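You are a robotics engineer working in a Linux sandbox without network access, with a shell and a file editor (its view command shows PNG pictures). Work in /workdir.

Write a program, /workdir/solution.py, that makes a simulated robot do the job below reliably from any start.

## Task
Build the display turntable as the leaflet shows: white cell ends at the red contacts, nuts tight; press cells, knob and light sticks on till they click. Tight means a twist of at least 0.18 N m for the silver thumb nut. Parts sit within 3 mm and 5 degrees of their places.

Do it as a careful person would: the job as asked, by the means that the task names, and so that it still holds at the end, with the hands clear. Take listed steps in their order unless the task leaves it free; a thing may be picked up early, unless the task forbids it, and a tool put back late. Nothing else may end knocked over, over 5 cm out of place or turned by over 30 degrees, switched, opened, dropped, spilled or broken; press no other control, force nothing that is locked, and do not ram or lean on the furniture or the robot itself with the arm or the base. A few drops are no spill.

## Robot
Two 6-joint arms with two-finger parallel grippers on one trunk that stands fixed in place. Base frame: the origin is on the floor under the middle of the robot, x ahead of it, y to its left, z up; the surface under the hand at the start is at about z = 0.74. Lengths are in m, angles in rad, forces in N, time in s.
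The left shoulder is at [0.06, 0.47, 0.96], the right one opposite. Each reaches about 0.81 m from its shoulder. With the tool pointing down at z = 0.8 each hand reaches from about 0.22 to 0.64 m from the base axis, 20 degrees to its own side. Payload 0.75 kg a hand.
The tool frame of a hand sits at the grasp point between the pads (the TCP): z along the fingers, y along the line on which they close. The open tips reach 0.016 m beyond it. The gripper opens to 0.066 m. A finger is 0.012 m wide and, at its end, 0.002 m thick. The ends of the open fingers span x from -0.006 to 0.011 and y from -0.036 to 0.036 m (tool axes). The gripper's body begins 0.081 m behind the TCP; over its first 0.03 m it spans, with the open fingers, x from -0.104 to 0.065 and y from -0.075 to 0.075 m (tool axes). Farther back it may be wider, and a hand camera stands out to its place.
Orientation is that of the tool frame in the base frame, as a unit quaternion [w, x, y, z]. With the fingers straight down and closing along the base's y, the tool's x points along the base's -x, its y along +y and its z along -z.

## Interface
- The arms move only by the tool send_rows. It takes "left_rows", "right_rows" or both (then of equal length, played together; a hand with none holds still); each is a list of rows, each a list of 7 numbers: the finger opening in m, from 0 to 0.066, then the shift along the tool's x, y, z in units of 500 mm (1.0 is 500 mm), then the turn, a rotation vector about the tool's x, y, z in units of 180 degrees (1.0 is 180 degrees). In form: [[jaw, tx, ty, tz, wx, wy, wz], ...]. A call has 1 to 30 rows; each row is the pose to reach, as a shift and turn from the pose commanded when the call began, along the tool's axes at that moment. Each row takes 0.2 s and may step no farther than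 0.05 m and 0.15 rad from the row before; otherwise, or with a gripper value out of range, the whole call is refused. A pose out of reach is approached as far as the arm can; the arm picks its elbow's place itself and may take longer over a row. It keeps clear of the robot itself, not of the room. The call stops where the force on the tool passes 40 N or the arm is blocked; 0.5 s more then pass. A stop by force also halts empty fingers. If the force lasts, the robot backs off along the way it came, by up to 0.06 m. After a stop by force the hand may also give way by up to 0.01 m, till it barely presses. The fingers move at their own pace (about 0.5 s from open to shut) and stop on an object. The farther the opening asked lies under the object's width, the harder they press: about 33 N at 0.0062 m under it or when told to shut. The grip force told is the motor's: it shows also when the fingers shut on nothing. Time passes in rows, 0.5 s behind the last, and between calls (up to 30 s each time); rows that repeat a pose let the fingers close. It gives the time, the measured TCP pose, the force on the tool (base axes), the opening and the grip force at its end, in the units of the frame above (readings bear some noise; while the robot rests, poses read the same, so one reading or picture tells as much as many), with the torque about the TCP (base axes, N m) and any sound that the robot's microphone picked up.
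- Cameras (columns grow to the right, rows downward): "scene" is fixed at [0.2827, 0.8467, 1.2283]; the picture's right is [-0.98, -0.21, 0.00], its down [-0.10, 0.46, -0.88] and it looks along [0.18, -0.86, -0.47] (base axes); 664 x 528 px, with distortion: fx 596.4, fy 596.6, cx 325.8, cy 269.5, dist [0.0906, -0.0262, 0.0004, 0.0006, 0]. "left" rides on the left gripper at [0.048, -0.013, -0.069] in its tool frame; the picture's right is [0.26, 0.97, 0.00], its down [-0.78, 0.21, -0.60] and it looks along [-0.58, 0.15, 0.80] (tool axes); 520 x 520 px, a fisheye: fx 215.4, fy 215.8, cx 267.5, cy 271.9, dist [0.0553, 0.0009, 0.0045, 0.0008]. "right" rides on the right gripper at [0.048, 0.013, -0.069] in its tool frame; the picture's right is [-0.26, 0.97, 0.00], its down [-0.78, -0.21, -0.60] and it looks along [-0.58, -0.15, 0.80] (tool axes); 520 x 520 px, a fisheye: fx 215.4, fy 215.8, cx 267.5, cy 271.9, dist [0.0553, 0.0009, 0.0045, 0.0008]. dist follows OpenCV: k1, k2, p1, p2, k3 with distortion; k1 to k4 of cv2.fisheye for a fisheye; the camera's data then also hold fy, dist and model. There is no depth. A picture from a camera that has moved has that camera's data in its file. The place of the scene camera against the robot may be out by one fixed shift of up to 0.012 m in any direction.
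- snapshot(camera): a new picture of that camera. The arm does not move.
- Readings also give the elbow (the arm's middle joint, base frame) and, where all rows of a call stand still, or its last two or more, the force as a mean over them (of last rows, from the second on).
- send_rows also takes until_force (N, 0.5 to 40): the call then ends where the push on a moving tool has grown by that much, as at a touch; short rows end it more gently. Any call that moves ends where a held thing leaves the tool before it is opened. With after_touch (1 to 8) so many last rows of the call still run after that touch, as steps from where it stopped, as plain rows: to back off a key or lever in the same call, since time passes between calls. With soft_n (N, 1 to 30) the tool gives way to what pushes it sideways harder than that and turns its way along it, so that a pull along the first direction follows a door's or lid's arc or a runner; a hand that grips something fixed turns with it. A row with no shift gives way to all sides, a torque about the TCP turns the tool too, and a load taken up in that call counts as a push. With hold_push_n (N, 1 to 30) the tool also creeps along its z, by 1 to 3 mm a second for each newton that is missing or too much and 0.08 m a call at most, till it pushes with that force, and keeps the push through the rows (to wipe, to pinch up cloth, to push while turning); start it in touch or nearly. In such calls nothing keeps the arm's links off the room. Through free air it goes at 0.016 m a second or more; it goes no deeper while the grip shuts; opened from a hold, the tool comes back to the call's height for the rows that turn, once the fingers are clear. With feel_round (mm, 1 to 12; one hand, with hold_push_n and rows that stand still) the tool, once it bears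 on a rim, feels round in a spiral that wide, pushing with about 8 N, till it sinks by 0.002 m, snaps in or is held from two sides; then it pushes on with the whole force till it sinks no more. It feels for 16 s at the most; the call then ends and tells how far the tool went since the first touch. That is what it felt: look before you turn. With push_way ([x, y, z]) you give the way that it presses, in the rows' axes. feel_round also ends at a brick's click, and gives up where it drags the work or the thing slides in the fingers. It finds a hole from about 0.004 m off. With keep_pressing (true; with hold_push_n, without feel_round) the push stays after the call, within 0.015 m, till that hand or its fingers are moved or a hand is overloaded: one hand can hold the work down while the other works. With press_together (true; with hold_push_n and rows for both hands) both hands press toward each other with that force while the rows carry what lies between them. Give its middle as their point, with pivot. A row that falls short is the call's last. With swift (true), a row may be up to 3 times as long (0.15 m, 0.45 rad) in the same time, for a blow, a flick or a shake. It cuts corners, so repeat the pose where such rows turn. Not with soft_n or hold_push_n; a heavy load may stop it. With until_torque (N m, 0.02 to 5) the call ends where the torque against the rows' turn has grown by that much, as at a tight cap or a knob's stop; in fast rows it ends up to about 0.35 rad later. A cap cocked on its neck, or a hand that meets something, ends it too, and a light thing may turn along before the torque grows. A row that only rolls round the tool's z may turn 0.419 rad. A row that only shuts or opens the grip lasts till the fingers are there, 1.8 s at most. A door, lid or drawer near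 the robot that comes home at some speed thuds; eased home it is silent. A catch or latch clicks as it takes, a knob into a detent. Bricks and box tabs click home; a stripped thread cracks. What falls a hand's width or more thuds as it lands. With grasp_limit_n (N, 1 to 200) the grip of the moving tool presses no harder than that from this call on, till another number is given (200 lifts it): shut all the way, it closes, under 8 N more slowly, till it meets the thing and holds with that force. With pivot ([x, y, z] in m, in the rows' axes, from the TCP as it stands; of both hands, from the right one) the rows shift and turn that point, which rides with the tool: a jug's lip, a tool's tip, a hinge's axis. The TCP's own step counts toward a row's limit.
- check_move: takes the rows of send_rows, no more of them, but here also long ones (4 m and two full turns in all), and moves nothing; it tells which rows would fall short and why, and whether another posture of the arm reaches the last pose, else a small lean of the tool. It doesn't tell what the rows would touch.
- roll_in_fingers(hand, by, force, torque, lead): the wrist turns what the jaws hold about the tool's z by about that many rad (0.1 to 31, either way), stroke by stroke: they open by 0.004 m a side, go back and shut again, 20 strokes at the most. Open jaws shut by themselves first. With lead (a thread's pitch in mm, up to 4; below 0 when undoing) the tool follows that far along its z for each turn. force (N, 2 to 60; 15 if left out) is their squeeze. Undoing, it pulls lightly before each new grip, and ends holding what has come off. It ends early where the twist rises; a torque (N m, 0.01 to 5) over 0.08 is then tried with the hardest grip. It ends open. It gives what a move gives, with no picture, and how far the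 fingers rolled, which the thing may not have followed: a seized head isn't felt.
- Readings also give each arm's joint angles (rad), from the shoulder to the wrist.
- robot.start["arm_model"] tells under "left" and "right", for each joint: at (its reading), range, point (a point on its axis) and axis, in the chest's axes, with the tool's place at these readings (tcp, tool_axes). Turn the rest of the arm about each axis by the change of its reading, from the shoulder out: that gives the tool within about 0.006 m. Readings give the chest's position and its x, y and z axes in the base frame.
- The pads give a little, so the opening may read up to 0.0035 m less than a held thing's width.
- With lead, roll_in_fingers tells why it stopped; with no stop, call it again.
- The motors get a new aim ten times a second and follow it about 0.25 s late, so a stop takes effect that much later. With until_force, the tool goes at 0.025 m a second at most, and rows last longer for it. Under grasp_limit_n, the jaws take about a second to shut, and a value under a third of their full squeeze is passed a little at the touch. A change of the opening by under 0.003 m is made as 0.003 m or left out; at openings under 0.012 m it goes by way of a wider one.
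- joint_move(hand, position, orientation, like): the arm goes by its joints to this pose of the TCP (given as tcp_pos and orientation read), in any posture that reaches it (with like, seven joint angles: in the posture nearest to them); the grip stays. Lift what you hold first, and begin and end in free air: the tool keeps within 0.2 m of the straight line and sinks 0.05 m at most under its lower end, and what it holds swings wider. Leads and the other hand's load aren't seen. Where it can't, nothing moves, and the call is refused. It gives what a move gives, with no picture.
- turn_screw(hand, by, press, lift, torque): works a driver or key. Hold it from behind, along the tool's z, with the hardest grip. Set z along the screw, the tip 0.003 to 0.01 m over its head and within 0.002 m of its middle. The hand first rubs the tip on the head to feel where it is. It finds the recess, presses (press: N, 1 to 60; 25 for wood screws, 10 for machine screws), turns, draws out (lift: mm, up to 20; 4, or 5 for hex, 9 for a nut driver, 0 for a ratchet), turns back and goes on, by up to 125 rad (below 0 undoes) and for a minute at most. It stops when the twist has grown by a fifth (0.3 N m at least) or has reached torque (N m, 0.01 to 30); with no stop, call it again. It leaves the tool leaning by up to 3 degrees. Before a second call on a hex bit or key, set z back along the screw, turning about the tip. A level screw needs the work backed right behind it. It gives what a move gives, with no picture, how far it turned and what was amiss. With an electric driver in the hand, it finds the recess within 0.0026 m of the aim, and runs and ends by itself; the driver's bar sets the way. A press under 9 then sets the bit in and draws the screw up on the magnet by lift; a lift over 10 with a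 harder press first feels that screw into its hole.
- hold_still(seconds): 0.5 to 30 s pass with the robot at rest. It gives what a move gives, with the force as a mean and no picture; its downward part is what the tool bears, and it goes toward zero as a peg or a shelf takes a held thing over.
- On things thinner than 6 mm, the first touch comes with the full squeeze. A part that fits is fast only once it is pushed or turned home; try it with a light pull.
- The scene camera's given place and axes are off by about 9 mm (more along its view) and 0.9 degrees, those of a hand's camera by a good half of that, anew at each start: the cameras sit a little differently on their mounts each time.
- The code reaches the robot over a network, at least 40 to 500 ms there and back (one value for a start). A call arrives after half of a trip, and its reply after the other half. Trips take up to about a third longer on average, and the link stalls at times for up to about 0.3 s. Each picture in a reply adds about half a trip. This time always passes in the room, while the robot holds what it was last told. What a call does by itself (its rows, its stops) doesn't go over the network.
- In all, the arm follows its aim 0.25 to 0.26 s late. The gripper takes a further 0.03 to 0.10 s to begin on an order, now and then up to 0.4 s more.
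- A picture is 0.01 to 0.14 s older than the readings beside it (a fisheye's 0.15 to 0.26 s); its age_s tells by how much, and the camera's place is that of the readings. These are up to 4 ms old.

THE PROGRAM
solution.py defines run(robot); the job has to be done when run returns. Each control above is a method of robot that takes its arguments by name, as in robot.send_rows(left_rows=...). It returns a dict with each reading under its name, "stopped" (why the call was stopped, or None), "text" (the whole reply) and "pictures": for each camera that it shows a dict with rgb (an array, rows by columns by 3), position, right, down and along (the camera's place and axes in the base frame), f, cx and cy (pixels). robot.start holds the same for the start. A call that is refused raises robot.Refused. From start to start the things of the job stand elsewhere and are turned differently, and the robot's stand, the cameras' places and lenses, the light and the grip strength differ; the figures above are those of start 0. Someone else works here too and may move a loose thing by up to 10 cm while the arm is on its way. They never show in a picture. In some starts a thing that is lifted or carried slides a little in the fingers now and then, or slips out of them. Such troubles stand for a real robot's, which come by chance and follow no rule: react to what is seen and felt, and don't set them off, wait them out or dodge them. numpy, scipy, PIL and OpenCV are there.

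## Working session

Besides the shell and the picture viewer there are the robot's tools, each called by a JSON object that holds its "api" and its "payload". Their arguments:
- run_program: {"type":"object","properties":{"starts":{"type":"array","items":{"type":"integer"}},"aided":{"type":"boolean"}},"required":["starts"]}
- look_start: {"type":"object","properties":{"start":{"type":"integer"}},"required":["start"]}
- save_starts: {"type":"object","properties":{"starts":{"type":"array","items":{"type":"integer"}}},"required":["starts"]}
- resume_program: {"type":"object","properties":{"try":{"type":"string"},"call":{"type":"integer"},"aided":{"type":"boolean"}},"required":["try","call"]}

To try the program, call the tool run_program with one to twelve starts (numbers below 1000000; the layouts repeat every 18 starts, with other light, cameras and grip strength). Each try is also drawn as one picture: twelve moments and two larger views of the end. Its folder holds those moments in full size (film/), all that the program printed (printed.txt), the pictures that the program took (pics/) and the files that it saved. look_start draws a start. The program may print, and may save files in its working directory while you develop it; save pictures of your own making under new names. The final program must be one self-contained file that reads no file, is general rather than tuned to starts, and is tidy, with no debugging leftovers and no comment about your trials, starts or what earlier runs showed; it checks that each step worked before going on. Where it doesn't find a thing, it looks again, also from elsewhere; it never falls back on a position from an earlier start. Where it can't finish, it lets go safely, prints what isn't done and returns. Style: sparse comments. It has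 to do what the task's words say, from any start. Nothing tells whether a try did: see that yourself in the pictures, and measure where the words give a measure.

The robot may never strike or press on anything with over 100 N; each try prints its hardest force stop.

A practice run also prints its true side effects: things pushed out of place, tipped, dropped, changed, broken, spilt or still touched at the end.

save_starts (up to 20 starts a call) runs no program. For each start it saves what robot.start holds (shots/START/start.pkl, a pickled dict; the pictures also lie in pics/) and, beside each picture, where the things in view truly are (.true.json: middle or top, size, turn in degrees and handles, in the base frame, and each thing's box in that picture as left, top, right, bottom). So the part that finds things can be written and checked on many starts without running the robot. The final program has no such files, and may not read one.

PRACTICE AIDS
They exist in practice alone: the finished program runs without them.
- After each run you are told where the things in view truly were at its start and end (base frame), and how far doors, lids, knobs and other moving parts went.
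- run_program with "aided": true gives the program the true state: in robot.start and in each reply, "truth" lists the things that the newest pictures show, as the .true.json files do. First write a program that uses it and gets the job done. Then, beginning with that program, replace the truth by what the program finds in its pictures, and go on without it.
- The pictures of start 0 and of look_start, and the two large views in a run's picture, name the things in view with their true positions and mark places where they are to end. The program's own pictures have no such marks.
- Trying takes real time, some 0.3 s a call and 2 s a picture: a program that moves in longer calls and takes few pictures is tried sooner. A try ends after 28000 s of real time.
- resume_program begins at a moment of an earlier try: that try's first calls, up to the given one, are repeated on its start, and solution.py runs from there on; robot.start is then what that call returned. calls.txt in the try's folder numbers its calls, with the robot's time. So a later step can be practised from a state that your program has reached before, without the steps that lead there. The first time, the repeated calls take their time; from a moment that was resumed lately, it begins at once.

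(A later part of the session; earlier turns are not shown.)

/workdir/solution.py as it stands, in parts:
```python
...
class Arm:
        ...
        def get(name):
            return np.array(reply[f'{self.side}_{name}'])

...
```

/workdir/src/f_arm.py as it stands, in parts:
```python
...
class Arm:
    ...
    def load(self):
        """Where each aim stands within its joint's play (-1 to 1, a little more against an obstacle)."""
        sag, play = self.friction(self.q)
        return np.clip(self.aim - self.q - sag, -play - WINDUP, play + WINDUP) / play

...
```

```bash
cd /workdir && cat src/c_vision.py src/d_hand.py src/e_kin.py
```

```text
# ---------------------------------------------------------------- vision

CHROMA = np.array([[0.33, 0.34, 0.33], [0.9, -0.9, 0.0], [0.4, 0.4, -0.8]], np.float32)


class Lens:
    def __init__(self, picture):
        self.f = np.array([picture['f'], picture['fy']])
        self.c = np.array([picture['cx'], picture['cy']])
        self.k = np.array(picture['dist'], float)
        self.angles = np.linspace(0, 1.6, 400)
        self.radii = self.radius(self.angles)

    def radius(self, t):
        k, s = self.k, t * t
        return t * (1 + s * (k[0] + s * (k[1] + s * (k[2] + s * k[3]))))

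    def project(self, X):
        r = norm(X[..., :2]) + 1e-12
        return X[..., :2] * (self.radius(np.arctan2(r, X[..., 2])) / r)[..., None] * self.f + self.c

    def rays(self, uv):
        xy = (np.asarray(uv, float) - self.c) / self.f
        t = np.interp(norm(xy), self.radii, self.angles)
        return np.concatenate([unit(xy) * np.sin(t)[..., None], np.cos(t)[..., None]], -1)

    def flow(self, X, twists):
        """Pixel motion (n x 2 x k) of the points X under each twist."""
        step = twists[:3].T + np.cross(twists[3:].T, X[:, None])
        return (self.project(X[:, None] + 1e-3 * step) - self.project(X)[:, None]).transpose(0, 2, 1) * 1e3


def sample(image, uv):
    grid = uv.reshape(len(uv), -1, 2).astype(np.float32)
    out = cv2.remap(image, grid[..., 0], grid[..., 1], cv2.INTER_LINEAR, borderMode=cv2.BORDER_REPLICATE)
    return out.reshape(uv.shape[:-1] + image.shape[2:])


class Edges:
    """Points on a body's outline with their picture normals and the colour step expected across them."""

    def __init__(self, points, normals, steps):
        self.points, self.normals, self.steps = points, normals, steps

    def __len__(self):
        return len(self.points)

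    def only(self, keep):
        return Edges(self.points[keep], self.normals[keep], self.steps[keep])


class View:
    """One picture of a hand camera. Poses handed to it are in the camera's frame."""

    def __init__(self, picture, blockers=()):
        self.rgb = picture['rgb'].astype(np.float32)
        self.lens = Lens(picture)
        self.blockers = blockers
        self.image = cv2.GaussianBlur(self.rgb, (0, 0), 0.6) @ CHROMA.T
        self.level = cv2.GaussianBlur(self.image[..., 0], (0, 0), 3) + 8
        self.slopes = {}

    def clear(self, rays):
        """Which rays lie inside the image circle and pass the fingers."""
        uv = self.lens.project(rays)
        ok = (rays[..., 2] > 0.43) & (uv > 4).all(-1) & (uv < np.array(self.rgb.shape[1::-1]) - 5).all(-1)
        for planes in self.blockers:
            slope = rays @ planes[:, :3].T
            t = -planes[:, 3] / np.where(np.abs(slope) < 1e-9, 1e-9, slope)
            enter, leave = np.where(slope < 0, t, 0).max(-1), np.where(slope >= 0, t, 9).min(-1)
            ok &= enter >= leave
        return ok

    def colours(self, rays, scene):
        depth, colour = np.full(len(rays), 9.0), np.tile(FLOOR, (len(rays), 1))
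        for body, T in scene:
            d, c = body.cast(inv(T)[:3, 3], rays @ T[:3, :3])
            colour[d < depth] = c[d < depth]
            depth = np.minimum(d, depth)
        return depth, colour

    def edges(self, body, T, others=()):
        P, tangent = body.outline(inv(T)[:3, 3])[:2]
        X = apply(T, P)
        uv = self.lens.project(X)
        along = self.lens.project(apply(T, P + 1e-4 * tangent)) - uv
        normals = unit(along[:, ::-1] * [1, -1])
        index = np.flatnonzero(self.clear(unit(X)) & (norm(along) * norm(X) > 0.005))
        scene = [(body, T), *others]
        depth, _ = self.colours(unit(X[index]), scene)
        index = index[depth > norm(X[index]) - 0.4 * MM]
        rays = self.lens.rays(uv[index, None] + normals[index, None] * np.array([-2.0, -0.5, 0.5, 2.0])[:, None])
        colour = self.colours(rays.reshape(-1, 3), scene)[1].reshape(-1, 4, 3) @ CHROMA.T
        steps = (colour[:, 2] - colour[:, 1]) / (colour[:, 1:3, 0].mean(1, keepdims=True) + 0.05)
        muddle = norm(colour[:, 0] - colour[:, 1]) + norm(colour[:, 3] - colour[:, 2])
        good = (norm(steps) > 0.15) & (muddle < 0.5 * norm(colour[:, 2] - colour[:, 1]))
        found = Edges(P[index], normals[index], steps).only(good)
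        found.index = index[good]
        return found

    def search(self, edges, T, twists):
        """Coarse search: the multiple of the twists that lays most edge points on picture edges."""
        rng = np.random.default_rng(len(edges))
        edges = edges.only(rng.permutation(len(edges))[:260])
        X = apply(T, edges.points)
        uv, flow = self.lens.project(X), self.lens.flow(X, twists)
        axes = np.linalg.svd(flow.reshape(-1, flow.shape[2]), full_matrices=False)[2][:6].T
        flow = flow @ axes
        reach = np.sqrt((flow ** 2).sum(1).mean(0))
        mean, spread = np.zeros(len(reach)), np.eye(len(reach)) * 1.3
        for blur in (4, 4, 2.5, 2.5, 1.5, 1.5):
            if blur > 0.8 * reach.max():
                continue
            z = mean + rng.standard_normal((700, len(reach))) @ spread.T
            at = uv[:, None] + (flow @ z.T).transpose(0, 2, 1)
            slope = sum(np.einsum('nhc,nc->nh', sample(g, at), unit(edges.steps)) * edges.normals[:, [i]]
                        for i, g in enumerate(self.gradient(blur)))
            match = np.clip(slope / (0.3 * np.minimum(norm(edges.steps), 1))[:, None], -0.2, 1).mean(0)
            best = z[np.argsort(0.002 * (z ** 2).sum(1) - match)[:30]]
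            mean = best[:8].mean(0)
            floor = np.diag(np.minimum(0.4 * blur / (reach + 1e-9), 1) ** 2)
            spread = np.linalg.cholesky(np.cov(best.T).reshape(floor.shape) * 0.7 + floor)
        return axes @ mean

    def gradient(self, blur):
        if blur not in self.slopes:
            soft = cv2.GaussianBlur(self.image, (0, 0), blur)
            level = cv2.GaussianBlur(self.level, (0, 0), blur)[..., None]
            self.slopes[blur] = [np.gradient(soft, axis=a) * (2.5 * np.hypot(blur, 1)) / level for a in (1, 0)]
        return self.slopes[blur]

    def offsets(self, edges, uv, reach):
        """Distance along each normal to the best picture edge, and how clear that edge is (0 to 1)."""
        s = np.arange(-reach - 1.5, reach + 1.6, 0.5)
        line = uv[:, None] + edges.normals[:, None] * s[:, None]
        side = (edges.normals[:, ::-1] * [1, -1])[:, None]
        profile = sum(sample(self.image, line + k * side) for k in (-1, 0, 1)) / 3
        profile = np.einsum('nsc,nc->ns', profile, unit(edges.steps)) / sample(self.level, uv)[:, None]
        slope, s = profile[:, 4:] - profile[:, :-4], s[2:-2]
        slope = slope / (0.35 * np.minimum(norm(edges.steps), 1))[:, None]
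        low, mid, high = slope[:, :-2], slope[:, 1:-1], slope[:, 2:]
        peak = np.where((mid >= low) & (mid > high), np.clip(mid, 0, 1.5), 0)
        pick = np.arange(len(uv)), (peak * np.exp(-0.5 * (s[1:-1] / reach) ** 2)).argmax(1)
        fine = 0.25 * (low - high)[pick] / np.minimum((low - 2 * mid + high)[pick], -1e-6)
        return s[1:-1][pick[1]] + np.clip(fine, -0.5, 0.5), np.clip(peak[pick] * 1.5 - 0.4, 0, 1)

    def fit(self, outline, T, twists):
        """Moves T within the twists until outline(T) lies on the picture's edges."""
        start, z, miss = T, np.zeros(twists.shape[1]), Fit(T, 0.0, 0, twists)
        edges = outline(T)
        if len(edges) < 12:
            return miss
        if np.median(norm(norm(self.lens.flow(apply(T, edges.points), twists)))) > 2.5:
            z = self.search(edges, T, twists)
        for k, reach in enumerate((4, 3, 2, 2, 1.5, 1.5)):
            T = twisted(twists @ z, start)
            if k in (0, 3):
                edges = outline(T)
                if len(edges) < 12:
                    return miss
            X = apply(T, edges.points)
            gap, clear = self.offsets(edges, self.lens.project(X), reach)
            J = np.einsum('na,nak->nk', edges.normals, self.lens.flow(X, twists))
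            dz = np.zeros_like(z)
            for scale in (0.6, 0.4, 0.3):
                weight = clear / (1 + ((gap - J @ dz) / (scale * reach)) ** 2) ** 2 * min(2.0, 400 / len(edges))
                H = J.T @ (J * weight[:, None]) + np.eye(len(z))
                dz = np.linalg.solve(H, J.T @ (weight * gap) - z)
            z = z + dz
        score = np.mean(clear * (np.abs(gap - J @ dz) < 0.9))
        return Fit(twisted(twists @ z, start), score, len(edges), twists @ np.linalg.cholesky(np.linalg.inv(H)))

    def fit_body(self, body, T, twists, others=()):
        return self.fit(lambda at: self.edges(body, at, others), T, twists)


class Fit:
    """A fitted pose, the share of its edge points that were seen, their number and its remaining doubt."""

    def __init__(self, T, score, count, doubt):
        self.T, self.score, self.count, self.doubt = T, score, count, doubt

    def doubt_at(self, point):
        return np.linalg.norm(self.doubt[:3].T + np.cross(self.doubt[3:].T, point))


# ---------------------------------------------------------------- the hand in its own camera

# Corners of a finger in mm: along the tool's x, outward from the pad, along the tool's z.
TIP_NEAR, TIP_FAR, ROOT_FAR, KNUCKLE = (8.1, 0.72, 18), (-1.9, 0.29, 17), (-27.7, 7.25, -56.5), (20, 27.4, -42.5)
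FINGER_WEDGE = [TIP_NEAR, TIP_FAR, ROOT_FAR, KNUCKLE, (23, 6, -55), (-24, 27.4, -41), (-28, 28, -80), (23, 6, -80)]
FINGER_HEEL = [(x, 27 + 13 * np.cos(a), -44 + 13 * np.sin(a)) for x in (-24, 22) for a in np.arange(-1, 2.1, 0.5)]
FINGER_HEEL += [(x, y, -85) for x in (-28, 23) for y in (8, 36)]


def nominal_mount(sign):
    axes = [[0.2562 * sign, 0.9666, 0], [-0.7757, 0.2056 * sign, -0.5967], [-0.5768, 0.1528 * sign, 0.8025]]
    return pose([0.048, -0.013 * sign, -0.069], rot(rotvec(np.array(axes).T)))


def finger_points(corners, jaw, side):
    return (np.array(corners) * MM + [0, jaw / 2, 0]) * [1, side, 1]


def finger_blockers(mount, jaw):
    hulls = [ConvexHull(apply(inv(mount), finger_points(part, jaw, side))).equations
             for part in (FINGER_WEDGE, FINGER_HEEL) for side in (-1, 1)]
    return [np.unique(h.round(5), axis=0) - [0, 0, 0, 0.9 * MM] for h in hulls]


def finger_edges(lens, jaw, T):
    points, normals = [], []
    for side in (-1, 1):
        near, far, root, knuckle = finger_points([TIP_NEAR, TIP_FAR, ROOT_FAR, KNUCKLE], jaw, side)
        for a, b, t, out in ((near, far, np.linspace(0.2, 0.8, 10), -1), (far, root, np.linspace(0.05, 0.7, 25), -1),
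                             (near, knuckle, np.linspace(0.06, 0.45, 20), 1)):
            P = a + np.outer(t, b - a)
            along = lens.project(apply(T, P + 1e-3 * (b - a))) - lens.project(apply(T, P))
            points.append(P)
            normals.append(unit(along[:, ::-1] * [1, -1]) * side * out)
    return Edges(np.vstack(points), np.vstack(normals), np.tile([0.9, 0, 0], (110, 1)))


def measure_mount(view, sign, jaw):
    """The camera's true pose in the tool frame, from the outline of the open fingers."""
    doubt = freedom(np.eye(4), np.array([3.5, 3.5, 6]) * MM, 0.35 * DEG)
    found = view.fit(lambda T: finger_edges(view.lens, jaw, T), inv(nominal_mount(sign)), doubt)
    return inv(found.T), found.score


# ---------------------------------------------------------------- arm kinematics

UPPER_ARM = np.array([0.0595, 0.0, 0.3])
FOREARM, HAND = 0.3, 0.2
JOINT_LOW = np.array([-3.0, -1.75, 0.3, -3.0, -1.8, -3.0])
JOINT_HIGH = np.array([3.0, 1.2, 3.05, 3.0, 2.15, 3.0])
TOOL_DOWN = np.diag([-1.0, 1.0, -1.0])


def shoulder(sign):
    return np.array([0.06, 0.47 * sign, 0.96])


def forward(sign, q):
    """Tool pose and Jacobian (shift, then turn) for six joint angles."""
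    R, p, axes, points = np.eye(3), shoulder(sign), [], []
    spin, bend = -sign * UP, np.array([0.0, 1.0, 0.0])
    links = ((spin, 0 * UP), (bend, UPPER_ARM), (bend, FOREARM * UP), (spin, 0 * UP), (bend, HAND * UP), (spin, 0 * UP))
    for angle, (axis, link) in zip(q, links):
        axes.append(R @ axis)
        points.append(p)
        R = R @ rot(axis * angle)
        p = p + R @ link
    return pose(p, R), np.vstack([np.cross(axes, p - np.array(points)).T, np.array(axes).T])


def inverse(sign, T):
    """Joint angles for a tool pose, or None where it is out of reach."""
    w = T[:3, 3] - HAND * T[:3, 2] - shoulder(sign)
    upper = norm(UPPER_ARM)
    cosine = (w @ w - upper ** 2 - FOREARM ** 2) / (2 * upper * FOREARM)
    if abs(cosine) > 1:
        return None
    bend, crank, heading = np.arccos(cosine), np.arctan2(UPPER_ARM[0], UPPER_ARM[2]), np.arctan2(w[1], w[0])
    lift = np.arctan2(norm(w[:2]), w[2]) - np.arctan2(FOREARM * np.sin(bend), upper + FOREARM * cosine)
    M = (rot_z(heading) @ rot_y(lift + bend)).T @ T[:3, :3]
    return np.array([-sign * heading, lift - crank, bend + crank, -sign * np.arctan2(M[1, 2], M[0, 2]),
                     np.arccos(np.clip(M[2, 2], -1, 1)), -sign * np.arctan2(M[2, 1], -M[2, 0])])
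```

```bash
cd /workdir && cat src/f_arm.py src/g_hand.py
```

```text
# ---------------------------------------------------------------- arm control

OPEN = 0.066
STIFFNESS = np.array([120.0, 260, 200, 125, 125, 10])
HAIR = np.array([2.5, 3, 3, 0.5, 0.5, 3]) * 1e-3
WINDUP = np.array([4, 5, 5, 6, 7, 12]) * 1e-3


class Arm:
    """A joint only follows once its aim leads it by its play, so every move is planned in joint space."""

    def __init__(self, robot, side):
        self.robot, self.side, self.sign = robot, side, 1 if side == 'left' else -1
        self.offset, self.jaw, self.heard = np.zeros(6), OPEN, ''
        self.read(robot.start)
        self.aim = self.q

    def read(self, reply):
        def get(name):
            return np.array(reply[f'{self.side}_{name}'])

        q = get('joint angles')[[0, 1, 3, 4, 5, 6]]
        T, J = forward(self.sign, q)
        R = Rotation.from_quat(np.roll(get('orientation'), -1)).as_matrix()
        weight = np.repeat([15, 0.7], 3)
        J, miss = J * weight[:, None], np.r_[get('tcp_pos') - T[:3, 3], rotvec(R @ T[:3, :3].T)] * weight
        self.q = q + np.linalg.solve(J.T @ J + np.eye(6), J.T @ miss)
        self.width, self.force, self.torque = float(get('grip_width')), get('wrist_force'), get('wrist_torque')
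        self.heard += reply.get('text', '')
        return reply

    @property
    def tool(self):
        return forward(self.sign, self.q + self.offset)[0]

    def joints(self, T):
        q = inverse(self.sign, T)
        if q is None or q[2] < JOINT_LOW[2]:
            raise Trouble(f'the {self.side} hand cannot reach {T[:3, 3].round(3)}')
        return q - self.offset

    def aimed(self, p, tilt=0.0, spin=0.0):
        """Tool pose at p, the fingers leaning away from the shoulder by tilt."""
        d = p - shoulder(self.sign)
        return pose(p, rot_z(np.arctan2(d[1], d[0])) @ rot_y(-tilt) @ TOOL_DOWN @ rot_z(spin))

    def jump(self, q):
        """A move to an absolute pose, after which the commanded pose is known."""
        T = forward(self.sign, q)[0]
        orientation = np.roll(Rotation.from_matrix(T[:3, :3]).as_quat(), 1)
        self.read(self.robot.joint_move(hand=self.side, position=T[:3, 3].tolist(), orientation=orientation.tolist(),
                                        like=np.insert(q, 2, 0).tolist()))
        self.aim = q

    def send(self, aims, **options):
        for i in range(0, len(aims), 30):
            back = inv(forward(self.sign, self.aim)[0])
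            steps = [back @ forward(self.sign, q)[0] for q in aims[i:i + 30]]
            rows = [[float(self.jaw), *(S[:3, 3] / 0.5).tolist(), *(rotvec(S[:3, :3]) / np.pi).tolist()] for S in steps]
            reply = self.read(self.robot.send_rows(**{f'{self.side}_rows': rows}, **options))
            self.aim = self.q if reply['stopped'] else aims[i:i + 30][-1]
            if reply['stopped']:
                return False
        return True

    def set_jaw(self, jaw, **options):
        self.jaw = min(jaw, OPEN)
        self.send([self.aim] * 2, **options)

    def ramp(self, a, b, step):
        d = forward(self.sign, (a + b) / 2)[1] @ (b - a)
        n = int(max(norm(d[:3]) / step, norm(d[3:]) / 0.12, np.abs(b - a).max() / 0.12)) + 1
        return list(np.linspace(a, b, n + 1)[1:])

    def friction(self, q):
        """Sag and play of each joint."""
        reach = norm((forward(self.sign, q)[0][:3, 3] - shoulder(self.sign))[:2])
        return np.array([0, -42 * reach, -10, 0, -1, 0]) * 1e-3, np.array([4.2, 25 * reach, 8, 1.2, 1.5, 5]) * 1e-3

    def load(self):
        """Where each aim stands within its joint's play (-1 to 1, a little more against an obstacle)."""
        sag, play = self.friction(self.q)
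        return np.clip(self.aim - self.q - sag, -play - WINDUP, play + WINDUP) / play

    def follow(self, goals, step=0.04):
        """Passes through the joint angles in goals, leading each joint by its play."""
        q, load, aims = self.q, self.load(), [self.aim]

        def lead(angles):
            sag, play = self.friction(angles)
            return angles + sag + play * load

        for goal in goals:
            load = np.where(goal > q, np.maximum(load, 0.8), np.where(goal < q, np.minimum(load, -0.8), load))
            if np.abs(lead(q) - aims[-1]).max() > 4e-3:
                aims += self.ramp(aims[-1], lead(q), 0.04)
            aims += self.ramp(aims[-1], lead(goal), step)
            q = goal
        return self.send(aims[1:])

    def path(self, a, b):
        turn, shift = rotvec(b[:3, :3] @ a[:3, :3].T), b[:3, 3] - a[:3, 3]
        shares = np.linspace(0, 1, int(norm(shift) / 0.015) + 2)[1:]
        return [self.joints(pose(a[:3, 3] + t * shift, rot(t * turn) @ a[:3, :3])) for t in shares]

    def line(self, T, step=0.015):
        return self.follow(self.path(self.tool, T), step)

    def nudge(self, T, step=0.004):
        """A short move that leaves alone the joints which would have to turn back by a hair."""
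        move = self.joints(T) - self.q
        idle = (np.abs(move) < HAIR) & (self.load() * np.sign(move) < 0.6)
        J = forward(self.sign, self.q)[1] * np.array([1, 1, 0.2, 0.02, 0.02, 0.05])[:, None]
        free = J[:, ~idle]
        move[~idle] += np.linalg.solve(free.T @ free + 1e-4 * np.eye(free.shape[1]), free.T @ J[:, idle] @ move[idle])
        return self.follow([self.q + np.where(idle, 0, move)], step)

    def miss(self, T):
        return self.tool[:3, 3] - T[:3, 3]

    def settle(self, T, tolerance, tries=4):
        for _ in range(tries):
            miss = self.miss(T)
            if norm(miss[:2]) < tolerance and abs(miss[2]) < 2.5 * tolerance:
                break
            self.nudge(T)

    def bearing(self, force):
        """The aim that presses straight down with this force."""
        sag, play = self.friction(self.q)
        J = forward(self.sign, self.q)[1]
        return self.q + sag + play * np.array([0, 1, 1, 0, 0, 0]) - force * J[2] / STIFFNESS

    def bear(self, force):
        return self.send(self.ramp(self.aim, self.bearing(force), 0.008) + [self.bearing(force)])

    def relax(self):
        self.send(self.ramp(self.aim, self.q + self.friction(self.q)[0], 0.04))

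    def raised(self, T, height):
        """T lifted to this height, and drawn toward the shoulder as far as it takes to reach it."""
        T = pose([*T[:2, 3], max(T[2, 3], height)], T[:3, :3])
        inward = unit((shoulder(self.sign) - T[:3, 3]) * [1, 1, 0])
        while norm(T[:3, 3] - HAND * T[:3, 2] - shoulder(self.sign)) > 0.598:
            T[:3, 3] += 0.002 * inward
        return T

    def travel(self, T, height):
        here, there = self.raised(self.tool, height), self.raised(T, height)
        goals = [self.joints(here)] * int(here[2, 3] > self.tool[2, 3] + 0.004) + [self.joints(there)]
        return self.follow(goals + [self.joints(T)] * int(there[2, 3] > T[2, 3] + 0.002))


# ---------------------------------------------------------------- an arm with its camera

TABLE_Z = 0.74
TABLE_TOP = pose([0, 0, TABLE_Z])
TIP = np.array([3, 0, 17]) * MM


def stated_pose(picture):
    return pose(picture['position'], rot(rotvec(np.array([picture[k] for k in ('right', 'down', 'along')]).T)))


class Hand(Arm):
    def __init__(self, robot, side):
        super().__init__(robot, side)
        picture = robot.start['pictures'][side]
        self.stated_mount = inv(self.tool) @ stated_pose(picture)
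        self.mount = self.first_mount = measure_mount(View(picture), self.sign, self.width)[0]

    def look(self):
        picture = self.robot.snapshot(camera=self.side)['pictures'][self.side]
        view = View(picture, finger_blockers(self.mount, self.width))
        view.hand, view.q = self, inverse(self.sign, stated_pose(picture) @ inv(self.stated_mount))
        return view

    def camera(self, q):
        return forward(self.sign, q + self.offset)[0] @ self.mount


def locate(view, body, T, shift, turn, others=()):
    """Fits a body near pose T; shift and turn are the doubts along and about the vertical-based axes."""
    camera = view.hand.camera(view.q)
    back = inv(camera)
    scene = [(other, back @ at) for other, at in ((TABLE, TABLE_TOP), *others)]
    doubt = freedom(back @ pose(T[:3, 3]), np.array(shift) * MM, np.array(turn) * DEG)
    found = view.fit_body(body, back @ T, doubt, scene)
    found.seen, found.T = found.T, camera @ found.T
    return found


def on_table(x, y, yaw):
    return pose([x, y, TABLE_Z], rot_z(yaw))


def calibrate(hands, groups):
    """Joint offsets and camera mounts from views of the base; each group holds (view, fit) pairs of one position."""
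    doubt = np.tile(np.r_[25, 7, 7, 45, 30, 35, 0.3, 0.3, 0.7, 5, 5, 5] * 1e-3, 2)

    def adopt(x):
        for hand, v in zip(hands, (x[:24] * doubt).reshape(2, 12)):
            hand.offset = v[:6]
            hand.mount = pose(TIP + v[6:9], rot(v[9:])) @ pose(-TIP) @ hand.first_mount

    def misses(x):
        adopt(x)
        out = [x[:24]]
        for group, place in zip(groups, x[24:].reshape(-1, 3)):
            for view, fit in group:
                D = inv(on_table(*place)) @ view.hand.camera(view.q) @ fit.seen
                out += [D[:3, 3] / (0.4 * MM), rotvec(D[:3, :3]) / (0.2 * DEG)]
        return np.concatenate(out)

    places = [[*group[-1][1].T[:2, 3], yaw_of(group[-1][1].T)] for group in groups]
    best = least_squares(misses, np.r_[np.zeros(24), np.ravel(places)], loss='soft_l1', f_scale=3, x_scale='jac', xtol=1e-4)
    adopt(best.x)
    return on_table(*best.x[-3:]), np.sqrt(np.mean(best.fun[24:] ** 2))
```

```bash
cd /workdir && cat src/h_parts.py src/j_job.py dev/x1.py dev/mk.sh dev/env.py
```

```text
# ---------------------------------------------------------------- parts and grips

PINCH = np.array([2, 0, 10]) * MM
FINGER_RINGS = [(16, -3, 9, 2.5), (11, -5, 10, 5), (6, -7, 11, 7), (0, -9, 12, 9), (-7, -12, 13, 12), (-14, -14, 15, 15),
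                (-22, -17, 17, 19), (-32, -21, 19, 28), (-44, -25, 22, 39), (-58, -28, 23, 39)]
PALM = [(x, y, -81) for x in np.linspace(-104, 65, 14) for y in np.linspace(-75, 75, 11)]
PALM += [(x, y, -62) for x in (40, 52, 64) for y in (-26, -13, 0, 13, 26)]
LYING = pose(R=rot_y(np.pi / 2))


def gripper_points(jaw):
    fingers = [(x, side * (jaw / MM / 2 + y), z) for z, x0, x1, thick in FINGER_RINGS
               for x in np.linspace(x0, x1, 3 if z > -10 else 5) for y in (thick / 3, thick) for side in SIDES]
    return np.array(fingers + PALM) * MM


def grip(x, y, floor, heading=0, tilt=0):
    """Tool pose that pinches at (x, y) with the fingertips at the height floor (mm, degrees)."""
    R = rot_z(heading * DEG) @ rot_y(-tilt * DEG) @ TOOL_DOWN
    drop = 6 * np.cos(tilt * DEG) + 6 * abs(np.sin(tilt * DEG))
    return pose(np.array([x, y, floor + drop]) * MM - R @ PINCH, R)


def turns(*degrees):
    return [pose(R=rot_z(a * DEG)) for a in degrees]


def lifted(T, height):
    return pose(T[:3, 3] + height * UP, T[:3, :3])


class Part:
    """A kind of part: its grips are (tool pose, width), its twins the turns that leave it unchanged."""

    def __init__(self, name, side, body, width, grips, twins, entry, click=False):
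        self.name, self.side, self.body, self.width = name, side, body, width * MM
        self.grips, self.twins, self.entry, self.click = grips, twins, entry * MM, click


ROUND, TILTS = turns(*range(0, 360, 15)), (0, 4, 8, 12, 16, 20, 24, 28, 32, 36)
BOTH_WAYS = [(heading, tilt) for heading in (0, 180) for tilt in (0, 6, 12, 18, 24, -6, -12)]


def upright(floor, tilts=TILTS):
    return [grip(0, 0, floor, 0, tilt) for tilt in tilts]


def lying(floor, heading, ways=BOTH_WAYS):
    return [inv(LYING) @ grip(0, 0, floor, heading + way, tilt) for way, tilt in ways]


PARTS = {
    'motor': Part('motor', 'right', MOTOR, 28, [grip(-2, 0, 3.5, *way) for way in BOTH_WAYS], turns(0), 7.5),
    'cell': Part('cell', 'right', CELL, 25, lying(-6, 0), turns(0, -8, 8, -16, 16), 17.6, True),
    'orange': Part('orange gear', 'right', ORANGE_GEAR, 16, upright(24), ROUND, 16),
    'blue': Part('blue gear', 'right', BLUE_GEAR, 16, upright(9), ROUND, 16),
    'green': Part('green gear', 'right', GREEN_GEAR, 16, upright(9), ROUND, 16),
    'deck': Part('deck', 'left', DECK, 30, [grip(0, 0, 6.5, h, t) for h in range(0, 360, 15) for t in (0, 6, 12)], turns(0), 25),
    'nut': Part('thumb nut', 'left', NUT, 25, upright(5, [0]), ROUND, 9),
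    'wheel': Part('wheel', 'left', WHEEL, 16, lying(-1, 90), turns(0, -8, 8, -16, 16), 4.5),
    'knob': Part('knob', 'right', KNOB, 20, upright(3), ROUND, 9.8, True),
    'platter': Part('platter', 'right', PLATTER, 43, upright(8.5), ROUND, 6.5),
    'stick': Part('light stick', 'left', STICK, 16, upright(40), ROUND, 7.2, True),
    'backdrop': Part('backdrop', 'left', BACKDROP, 4, [grip(x, 0, 85, *way) for x in (0, -25, 25) for way in BOTH_WAYS],
                     turns(0, 180), 9.5),
}


def strain(hand, T, rise):
    """How awkward it is for the arm to stand at T and to rise from there; infinite if it cannot."""
    low, high = inverse(hand.sign, T), inverse(hand.sign, lifted(T, rise))
    if low is None or high is None or min(low[2], high[2]) < 0.4:
        return np.inf
    if np.any(low < JOINT_LOW + 0.12) or np.any(low > JOINT_HIGH - 0.12):
        return np.inf
    lean = np.arccos(-T[2, 2])
    return (lean / 0.4) ** 2 + (low[5] / 2.8) ** 2 + (max(0.95 - min(low[2], high[2]), 0) / 0.35) ** 2


def crowding(T, points, scene):
    points = apply(T, points)
    room = min([points[:, 2].min() - TABLE_Z] + [body.distance(apply(inv(at), points)) for body, at in scene
                                                 if norm(at[:3, 3] - T[:3, 3]) < 0.26])
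    return np.inf if room < 0.5 * MM else (max(6 * MM - room, 0) / (3 * MM)) ** 2


def best_twin(hand, part, T, hold, scene, rise, jaw):
    """Cost and pose of the twin of T that the hand takes best with this hold."""
    points, best = gripper_points(jaw), (np.inf, None)
    options = [(strain(hand, T @ twin @ hold, rise), T @ twin) for twin in part.twins]
    for cost, twin in sorted(options, key=lambda option: option[0]):
        if cost < best[0]:
            cost += crowding(twin @ hold, points, scene)
            best = min(best, (cost, twin), key=lambda option: option[0])
    return best


# ---------------------------------------------------------------- the job

CRUISE = 0.885
DECK_SEAT = pose([0, 0, 45 * MM])


def seat(x, y, z, yaw=0.0, lay=np.eye(4)):
    return pose(np.array([x, y, z]) * MM, rot_z(yaw)) @ lay


STEPS = [('motor', seat(*CRADLE, 5, np.pi / 2)), *[('cell', seat(*at, 22, 0, LYING)) for at in BEDS],
         *[(gear, seat(*at, 23)) for gear, at in PINS.items()], ('deck', DECK_SEAT),
         *[('nut', seat(*at, 50)) for at in POSTS],
         *[('wheel', seat(x, y, 57, np.arctan2(y, x), LYING)) for x, y in POCKETS],
         ('knob', seat(*SHAFT, 52.8)), ('platter', seat(0, 0, 64)), *[('stick', seat(*at, 53.1)) for at in PEGS],
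         ('backdrop', seat(*SLOT, 50))]

import pickle
def run(robot):
    L=Hand(robot,'left'); R=Hand(robot,'right'); log=[]
    tr={}
    for t in robot.start['truth']: tr.setdefault(t['name'],[]).append(t)
    b=tr['turntable base'][0]; B=on_table(*b['centre'][:2],b['yaw']*DEG)
    home=lambda A: A.joints(A.aimed(np.array([0.3,0.4*A.sign,0.98])))
    def reach(A,p,tilt=0,spin=0):
        for t in np.arange(tilt,0.7,0.02):
            q=inverse(A.sign,A.aimed(p,t,spin))
            if q is not None and q[2]>0.55: return A.joints(A.aimed(p,t,spin))
    for A in (L,R): A.jump(home(A))
    group=[]
    for A in (L,R):
        u=unit((B[:3,3]-shoulder(A.sign))*[1,1,0]); v=np.cross(UP,u)
        for du,dv,h,tilt,spin in ((-.1,0,.17,0,0),(-.03,0,.13,.5,0),(-.06,.04,.15,0.1,1.6),(-.06,-.04,.15,0.3,-1.6),(-.08,0,.12,0,.3)):
            A.follow([reach(A,B[:3,3]+u*du+v*dv+UP*h,tilt,spin)]); view=A.look()
            f=locate(view,BASE,B,9,2.5); f=locate(view,BASE,f.T,3,1.5); group.append((view,f)); print(round(f.score,2),end=' ')
        A.follow([home(A)])
    t0=time.time(); B,rms=calibrate((L,R),[group]); print(rms,time.time()-t0,B[:3,3],yaw_of(B)/DEG,(L.offset*1e3).round(1),(R.offset*1e3).round(1))
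    c=lambda n,i=0:np.array(tr[n][i]['centre'])
    def snap(A,name,p):
        o=robot.snapshot(camera=A.side); pic=o['pictures'][A.side]; q=inverse(A.sign,stated_pose(pic)@inv(A.stated_mount))
        log.append(dict(name=name,p=p,side=A.side,pic=pic,cam=A.camera(q),mount=A.mount,w=A.width,truth=o['truth']))
    def survey(A,name,p,z):
        u=unit((p-shoulder(A.sign))*[1,1,0]); p0=p; p=p*[1,1,0]+UP*z
        A.follow([reach(A,p+UP*0.05)])
        for du,tilt,spin in ((0,0,-1.7),(0,0,0),(-.03,.4,0),(0,0,1.7)):
            A.follow([reach(A,p+u*du,tilt,spin)]); snap(A,name,p0)
        A.follow([reach(A,p+UP*0.05)])
    for n,p,z in (('cell',c('round cell'),.81),('motor',c('gear motor'),.81),('blue',c('blue gear'),.80),('green',c('green gear'),.80),('orange',c('orange gear'),.83),('platter',c('round platter'),.82),('knob',c('blue gear')+[.055,-.168,0],.81)): survey(R,n,p,z)
    R.follow([home(R)])
    for n,p,z in (('wheel',c('red wheel',1),.795),('nut',c('silver thumb nut',1),.80),('deck',c('plywood deck'),.84),('stick',c('green backdrop')+[0,.1,0],.88),('backdrop',c('green backdrop'),.885)): survey(L,n,p,z)
    p=c('red wheel',1)+[0.02,0.03,0]; p=np.array([B[0,3]+0.02,c('plywood deck')[1]+0.2,0.8]); L.jaw=0.02
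    L.follow([reach(L,p+UP*0.1)]); L.follow([reach(L,p-UP*0.03)])
    for z in np.arange(0.764,0.745,-0.003):
        p[2]=z; L.follow([reach(L,p)]); print(round(z,3),L.tool[2,3].round(4),L.force[2],end='; ')
    p[2]=0.9; L.follow([reach(L,p)])
    pickle.dump(log,open('log.pkl','wb'))
import time
#!/bin/bash
# mk.sh script.py : solution.py = pieces + script
cd /workdir; cat src/[a-y]_*.py "$@" > solution.py
import sys,glob,pickle
sys.path.insert(0,'/workdir/dev')
for _f in sorted(glob.glob('/workdir/src/[a-y]_*.py')): exec(compile(open(_f).read(),_f,'exec'))
from mont import mont,crop
from mont import norm as bright
np.set_printoptions(precision=2,suppress=True,linewidth=200)
def quat_R(q): return Rotation.from_quat([q[1],q[2],q[3],q[0]]).as_matrix()
def overlay(view,items,c=(267,265),h=130,s=2):
    im=crop(bright(view.rgb),c,h,s)
    for e,T in items:
        if not len(e): continue
        uv=view.lens.project(apply(T,e.points)); gap,cl=view.offsets(e,uv,1.5)
        for p,g,k in zip(uv,gap,cl):
            q=(p-np.array(c)+h)*s+(s-1)/2
            cv2.circle(im,(int(q[0]*16),int(q[1]*16)),int(16*(0.6 if s<3 else 1.0)),(0,255,0) if (k>0.3 and abs(g)<0.9) else (255,0,0),-1,cv2.LINE_AA,4)
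    return im
```

View /workdir/start0/pics/000_scene.png

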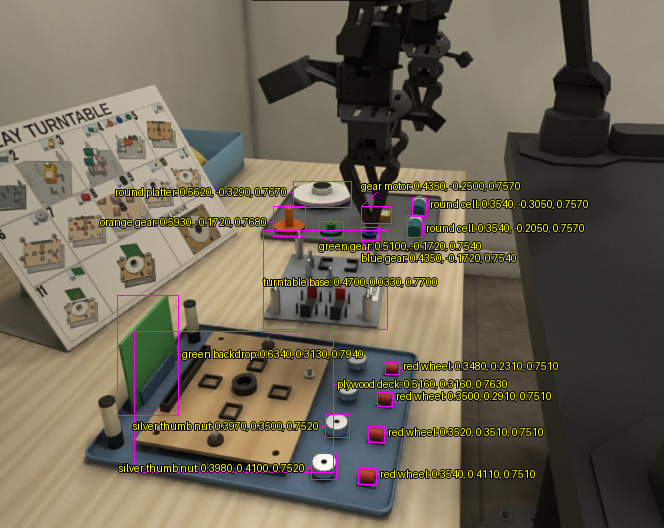

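View /workdir/dev/leaf1.png

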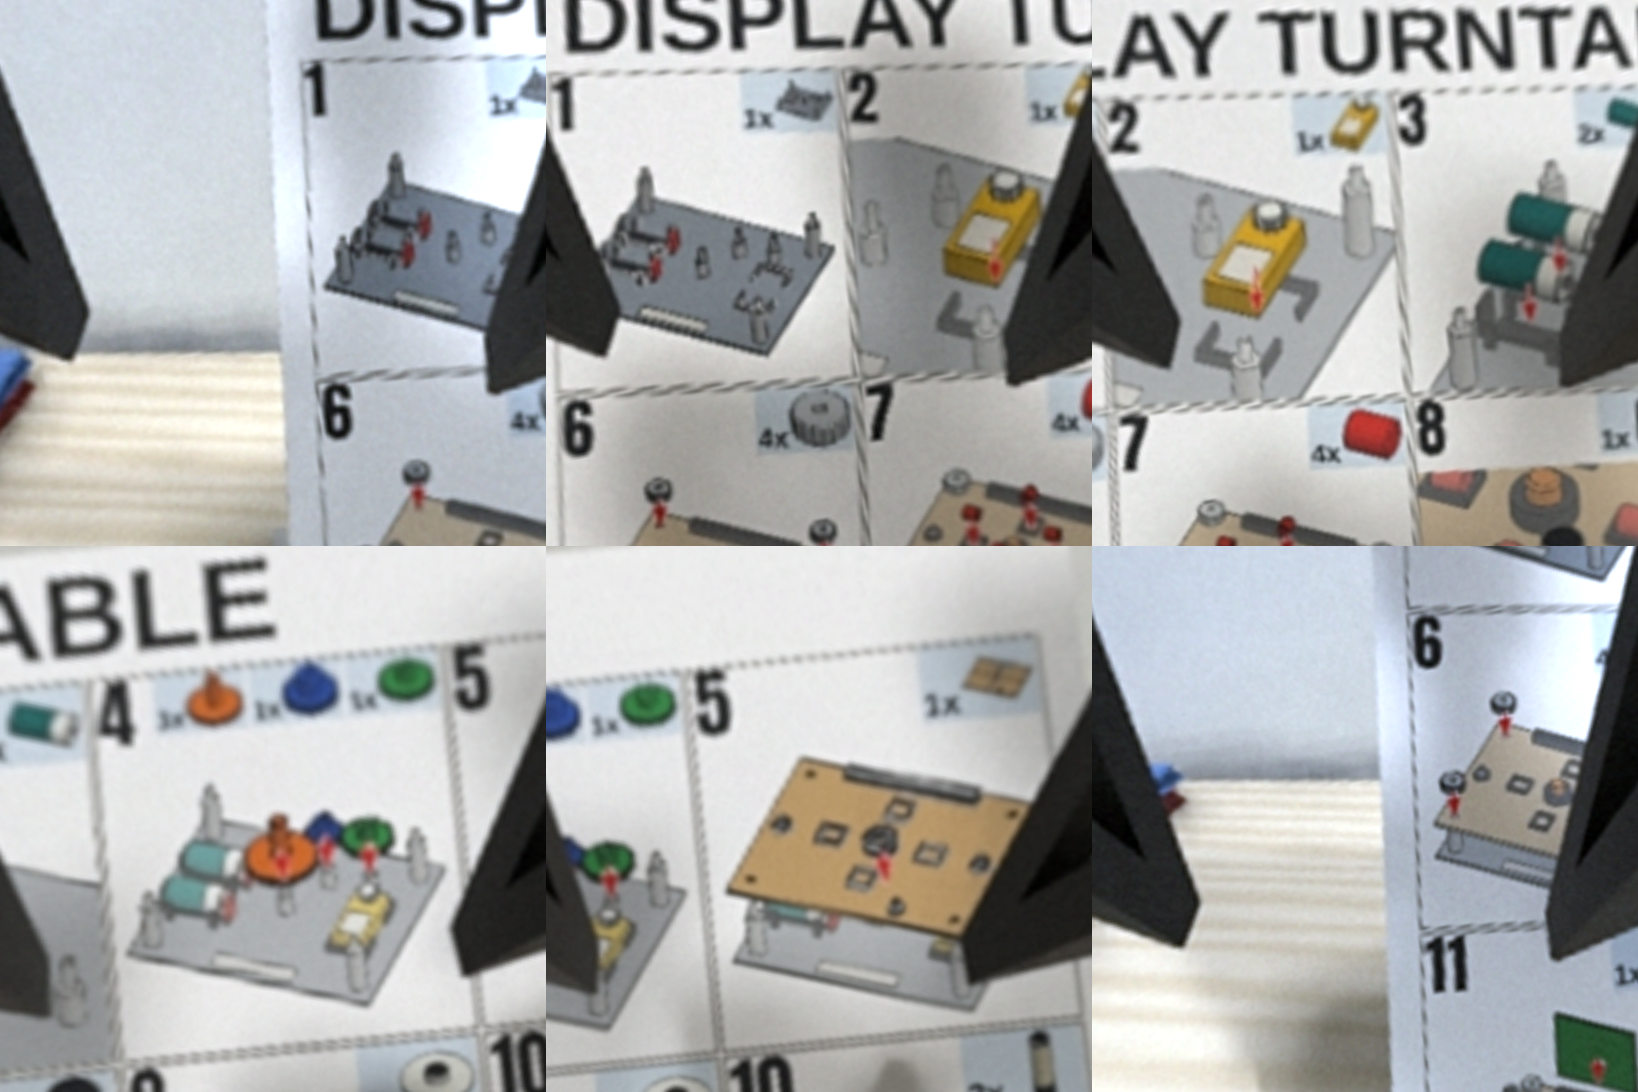

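```bash
cd /workdir && cat dev/mont.py; cat shots/0/pics/*scene*.true.json | python3 -c "
import json,sys
d=json.load(sys.stdin)
for t in (d if isinstance(d,list) else d.get('things',d)): print(t)
"; ls runs; ls runs/013_start2
```

```text
import numpy as np, cv2
from PIL import Image
def norm(im):
    im=im.astype(float); return np.clip((im/np.percentile(im,97))**0.75*235,0,255).astype('u1')
def mont(ims,path,cols=3,labels=None):
    ims=[np.ascontiguousarray(i) for i in ims]
    if labels is not None:
        for i,l in zip(ims,labels): cv2.putText(i,str(l),(4,16),0,0.55,(255,255,0),1,cv2.LINE_AA)
    while len(ims)%cols: ims.append(ims[0]*0)
    Image.fromarray(np.vstack([np.hstack(ims[i:i+cols]) for i in range(0,len(ims),cols)])).save(path)
def crop(im,c,h,s):
    M=np.array([[s,0,-(c[0]-h)*s+(s-1)/2],[0,s,-(c[1]-h)*s+(s-1)/2]],float)
    return cv2.warpAffine(im,M,(int(2*h*s),int(2*h*s)),flags=cv2.INTER_CUBIC)
{'name': 'turntable base', 'centre': [0.47, 0.033, 0.77], 'size': [0.21, 0.17, 0.06], 'yaw': -87.0, 'tilt': 0, 'foot_top_z': [0.74, 0.799], 'box': [263, 230, 387, 329]}
{'name': 'gear motor', 'centre': [0.435, -0.25, 0.757], 'size': [0.058, 0.028, 0.026], 'yaw': 0.0, 'tilt': 0, 'foot_top_z': [0.744, 0.77], 'box': [361, 206, 391, 223]}
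{'name': 'green gear', 'centre': [0.51, -0.172, 0.754], 'size': [0.041, 0.041, 0.02], 'yaw': -90.0, 'tilt': 0, 'foot_top_z': [0.744, 0.764], 'box': [319, 221, 343, 237]}
{'name': 'blue gear', 'centre': [0.435, -0.172, 0.754], 'size': [0.029, 0.029, 0.02], 'yaw': -90.0, 'tilt': 0, 'foot_top_z': [0.744, 0.764], 'box': [361, 227, 378, 240]}
{'name': 'orange gear', 'centre': [0.593, -0.172, 0.768], 'size': [0.059, 0.059, 0.048], 'yaw': -90.0, 'tilt': 0, 'foot_top_z': [0.744, 0.791], 'box': [273, 206, 305, 236]}
{'name': 'plywood deck', 'centre': [0.516, 0.316, 0.763], 'size': [0.21, 0.17, 0.017], 'yaw': -92.0, 'tilt': 0, 'foot_top_z': [0.755, 0.772], 'box': [134, 331, 333, 472]}
{'name': 'red wheel', 'centre': [0.354, 0.411, 0.751], 'size': [0.014, 0.014, 0.016], 'yaw': -92.0, 'tilt': 90, 'foot_top_z': [0.744, 0.758], 'box': [358, 468, 376, 484]}
{'name': 'red wheel', 'centre': [0.352, 0.351, 0.751], 'size': [0.014, 0.014, 0.016], 'yaw': -92.0, 'tilt': 90, 'foot_top_z': [0.744, 0.758], 'box': [368, 426, 384, 442]}
{'name': 'red wheel', 'centre': [0.35, 0.291, 0.751], 'size': [0.014, 0.014, 0.016], 'yaw': -92.0, 'tilt': 90, 'foot_top_z': [0.744, 0.758], 'box': [377, 392, 392, 406]}
{'name': 'red wheel', 'centre': [0.348, 0.231, 0.751], 'size': [0.014, 0.014, 0.016], 'yaw': -92.0, 'tilt': 90, 'foot_top_z': [0.744, 0.758], 'box': [385, 362, 399, 374]}
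{'name': 'round platter', 'centre': [0.562, -0.329, 0.767], 'size': [0.126, 0.126, 0.024], 'yaw': 91.0, 'tilt': 0, 'foot_top_z': [0.755, 0.779], 'box': [293, 181, 351, 207]}
{'name': 'green backdrop', 'centre': [0.634, 0.313, 0.794], 'size': [0.11, 0.004, 0.1], 'yaw': -92.0, 'tilt': 0, 'foot_top_z': [0.744, 0.844], 'box': [117, 295, 178, 415]}
{'name': 'round cell', 'centre': [0.354, -0.205, 0.757], 'size': [0.05, 0.026, 0.026], 'yaw': -90.0, 'tilt': 5, 'foot_top_z': [0.743, 0.771], 'box': [407, 215, 422, 237]}
{'name': 'round cell', 'centre': [0.354, -0.305, 0.757], 'size': [0.05, 0.026, 0.026], 'yaw': -90.0, 'tilt': 5, 'foot_top_z': [0.743, 0.771], 'box': [412, 197, 426, 216]}
{'name': 'silver thumb nut', 'centre': [0.398, 0.41, 0.752], 'size': [0.026, 0.026, 0.016], 'yaw': -92.0, 'tilt': 0, 'foot_top_z': [0.744, 0.76], 'box': [311, 453, 336, 479]}
{'name': 'silver thumb nut', 'centre': [0.397, 0.35, 0.752], 'size': [0.026, 0.026, 0.016], 'yaw': -92.0, 'tilt': 0, 'foot_top_z': [0.744, 0.76], 'box': [325, 414, 349, 437]}
002_start1
003_start0
004_start11
004_start14
005_start14
006_start2
006_start3
006_start7
008_start2
008_start3
009_start3
009_start7
010_start3
010_start7
011_start3
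011_start7
012_start3
013_start16
013_start2
calls.txt
film
film.png
log.pkl
pics
printed.txt
solution.py
```

```bash
cd /workdir && head -8 runs/013_start2/calls.txt | cut -c1-200; tail -3 runs/013_start2/calls.txt | cut -c1-200; cat runs/013_start2/printed.txt | cut -c1-300; python3 - <<'E'
import json,glob,numpy as np
for s in range(18):
    tr={}
    for f in glob.glob(f'shots/{s}/pics/*.true.json'):
        d=json.load(open(f))
        for t in (d if isinstance(d,list) else d.get('things',d)): tr.setdefault(t['name'],t)
    g=lambda n:np.round(tr[n]['centre'][:2],3) if n in tr else None
    print(s,'deck',g('plywood deck'),tr['plywood deck']['yaw'],'green',g('green gear'),'base',g('turntable base'),tr['turntable base']['yaw'],'platter',g('round platter'), [n for n in tr if n not in ('plywood deck','green gear','turntable base','round platter','gear motor','blue gear','orange gear','red wheel','green backdrop','round cell','silver thumb nut')])
E
```

```text
1 2.0 s joint_move
2 4.1 s joint_move
3 7.0 s send_rows
4 7.1 s snapshot
5 10.3 s send_rows
6 10.5 s snapshot
7 15.1 s send_rows
8 15.3 s snapshot
153 359.8 s send_rows
154 361.4 s send_rows
155 363.5 s send_rows
0.82 0.74 0.8 0.79 0.83 0.79 0.76 0.73 0.72 0.77 0.5986217875742247 0.7108016014099121 [0.41947871 0.03309919 0.74      ] 13.405143824293834 [-5.8 -3.9  6.5 24.  17.9 26.8] [ 1.5 -5.2  7.  -1.6 33.4 19.3]
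0.764 0.7635 1.8; 0.761 0.7615 2.5; 0.758 0.7589 2.6; 0.755 0.7561 7.0; 0.752 0.7559 14.6; 0.749 0.7556 24.5; 0.746 0.7562 4.0; 
0 deck [0.516 0.316] -92.0 green [ 0.51  -0.172] base [0.47  0.033] -87.0 platter [ 0.562 -0.329] []
1 deck [0.555 0.365] -90.0 green [ 0.56  -0.122] base [0.556 0.069] -103.0 platter [ 0.669 -0.299] []
2 deck [0.457 0.315] -92.0 green [ 0.474 -0.172] base [0.426 0.034] 14.0 platter [ 0.591 -0.35 ] []
3 deck [0.452 0.368] -89.0 green [ 0.461 -0.117] base [0.398 0.08 ] -39.0 platter [ 0.54  -0.242] []
4 deck [0.505 0.265] -90.0 green [ 0.521 -0.219] base [0.508 0.022] -178.0 platter [ 0.662 -0.373] []
5 deck [0.555 0.315] -90.0 green [ 0.585 -0.17 ] base [0.509 0.034] 20.0 platter [ 0.69 -0.32] []
6 deck [0.505 0.365] -90.0 green [ 0.525 -0.115] base [0.489 0.081] -160.0 platter [ 0.662 -0.268] []
7 deck [0.464 0.362] -90.0 green [ 0.46  -0.122] base [0.409 0.067] 27.0 platter [ 0.521 -0.24 ] []
8 deck [0.502 0.267] -87.0 green [ 0.51  -0.222] base [ 0.474 -0.008] -168.0 platter [ 0.597 -0.356] []
9 deck [0.505 0.365] -90.0 green [ 0.51  -0.122] base [0.463 0.081] 116.0 platter [ 0.58 -0.29] []
10 deck [0.546 0.369] -83.0 green [ 0.563 -0.119] base [0.504 0.066] 78.0 platter [ 0.623 -0.277] []
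11 deck [0.455 0.215] -90.0 green [ 0.466 -0.269] base [ 0.406 -0.069] 144.0 platter [ 0.567 -0.488] []
12 deck [0.518 0.315] -91.0 green [ 0.51  -0.172] base [0.49  0.033] 93.0 platter [ 0.617 -0.316] []
13 deck [0.455 0.215] -90.0 green [ 0.475 -0.262] base [ 0.414 -0.065] -159.0 platter [ 0.614 -0.419] []
14 deck [0.477 0.414] -91.0 green [ 0.46  -0.072] base [0.452 0.127] -114.0 platter [ 0.547 -0.215] []
15 deck [0.555 0.315] -90.0 green [ 0.56  -0.172] base [0.567 0.026] 31.0 platter [ 0.701 -0.355] []
16 deck [0.455 0.265] -90.0 green [ 0.45  -0.222] base [ 0.478 -0.027] 150.0 platter [ 0.576 -0.416] []
17 deck [0.505 0.315] -90.0 green [ 0.51  -0.172] base [0.526 0.035] -63.0 platter [ 0.62  -0.351] []
```

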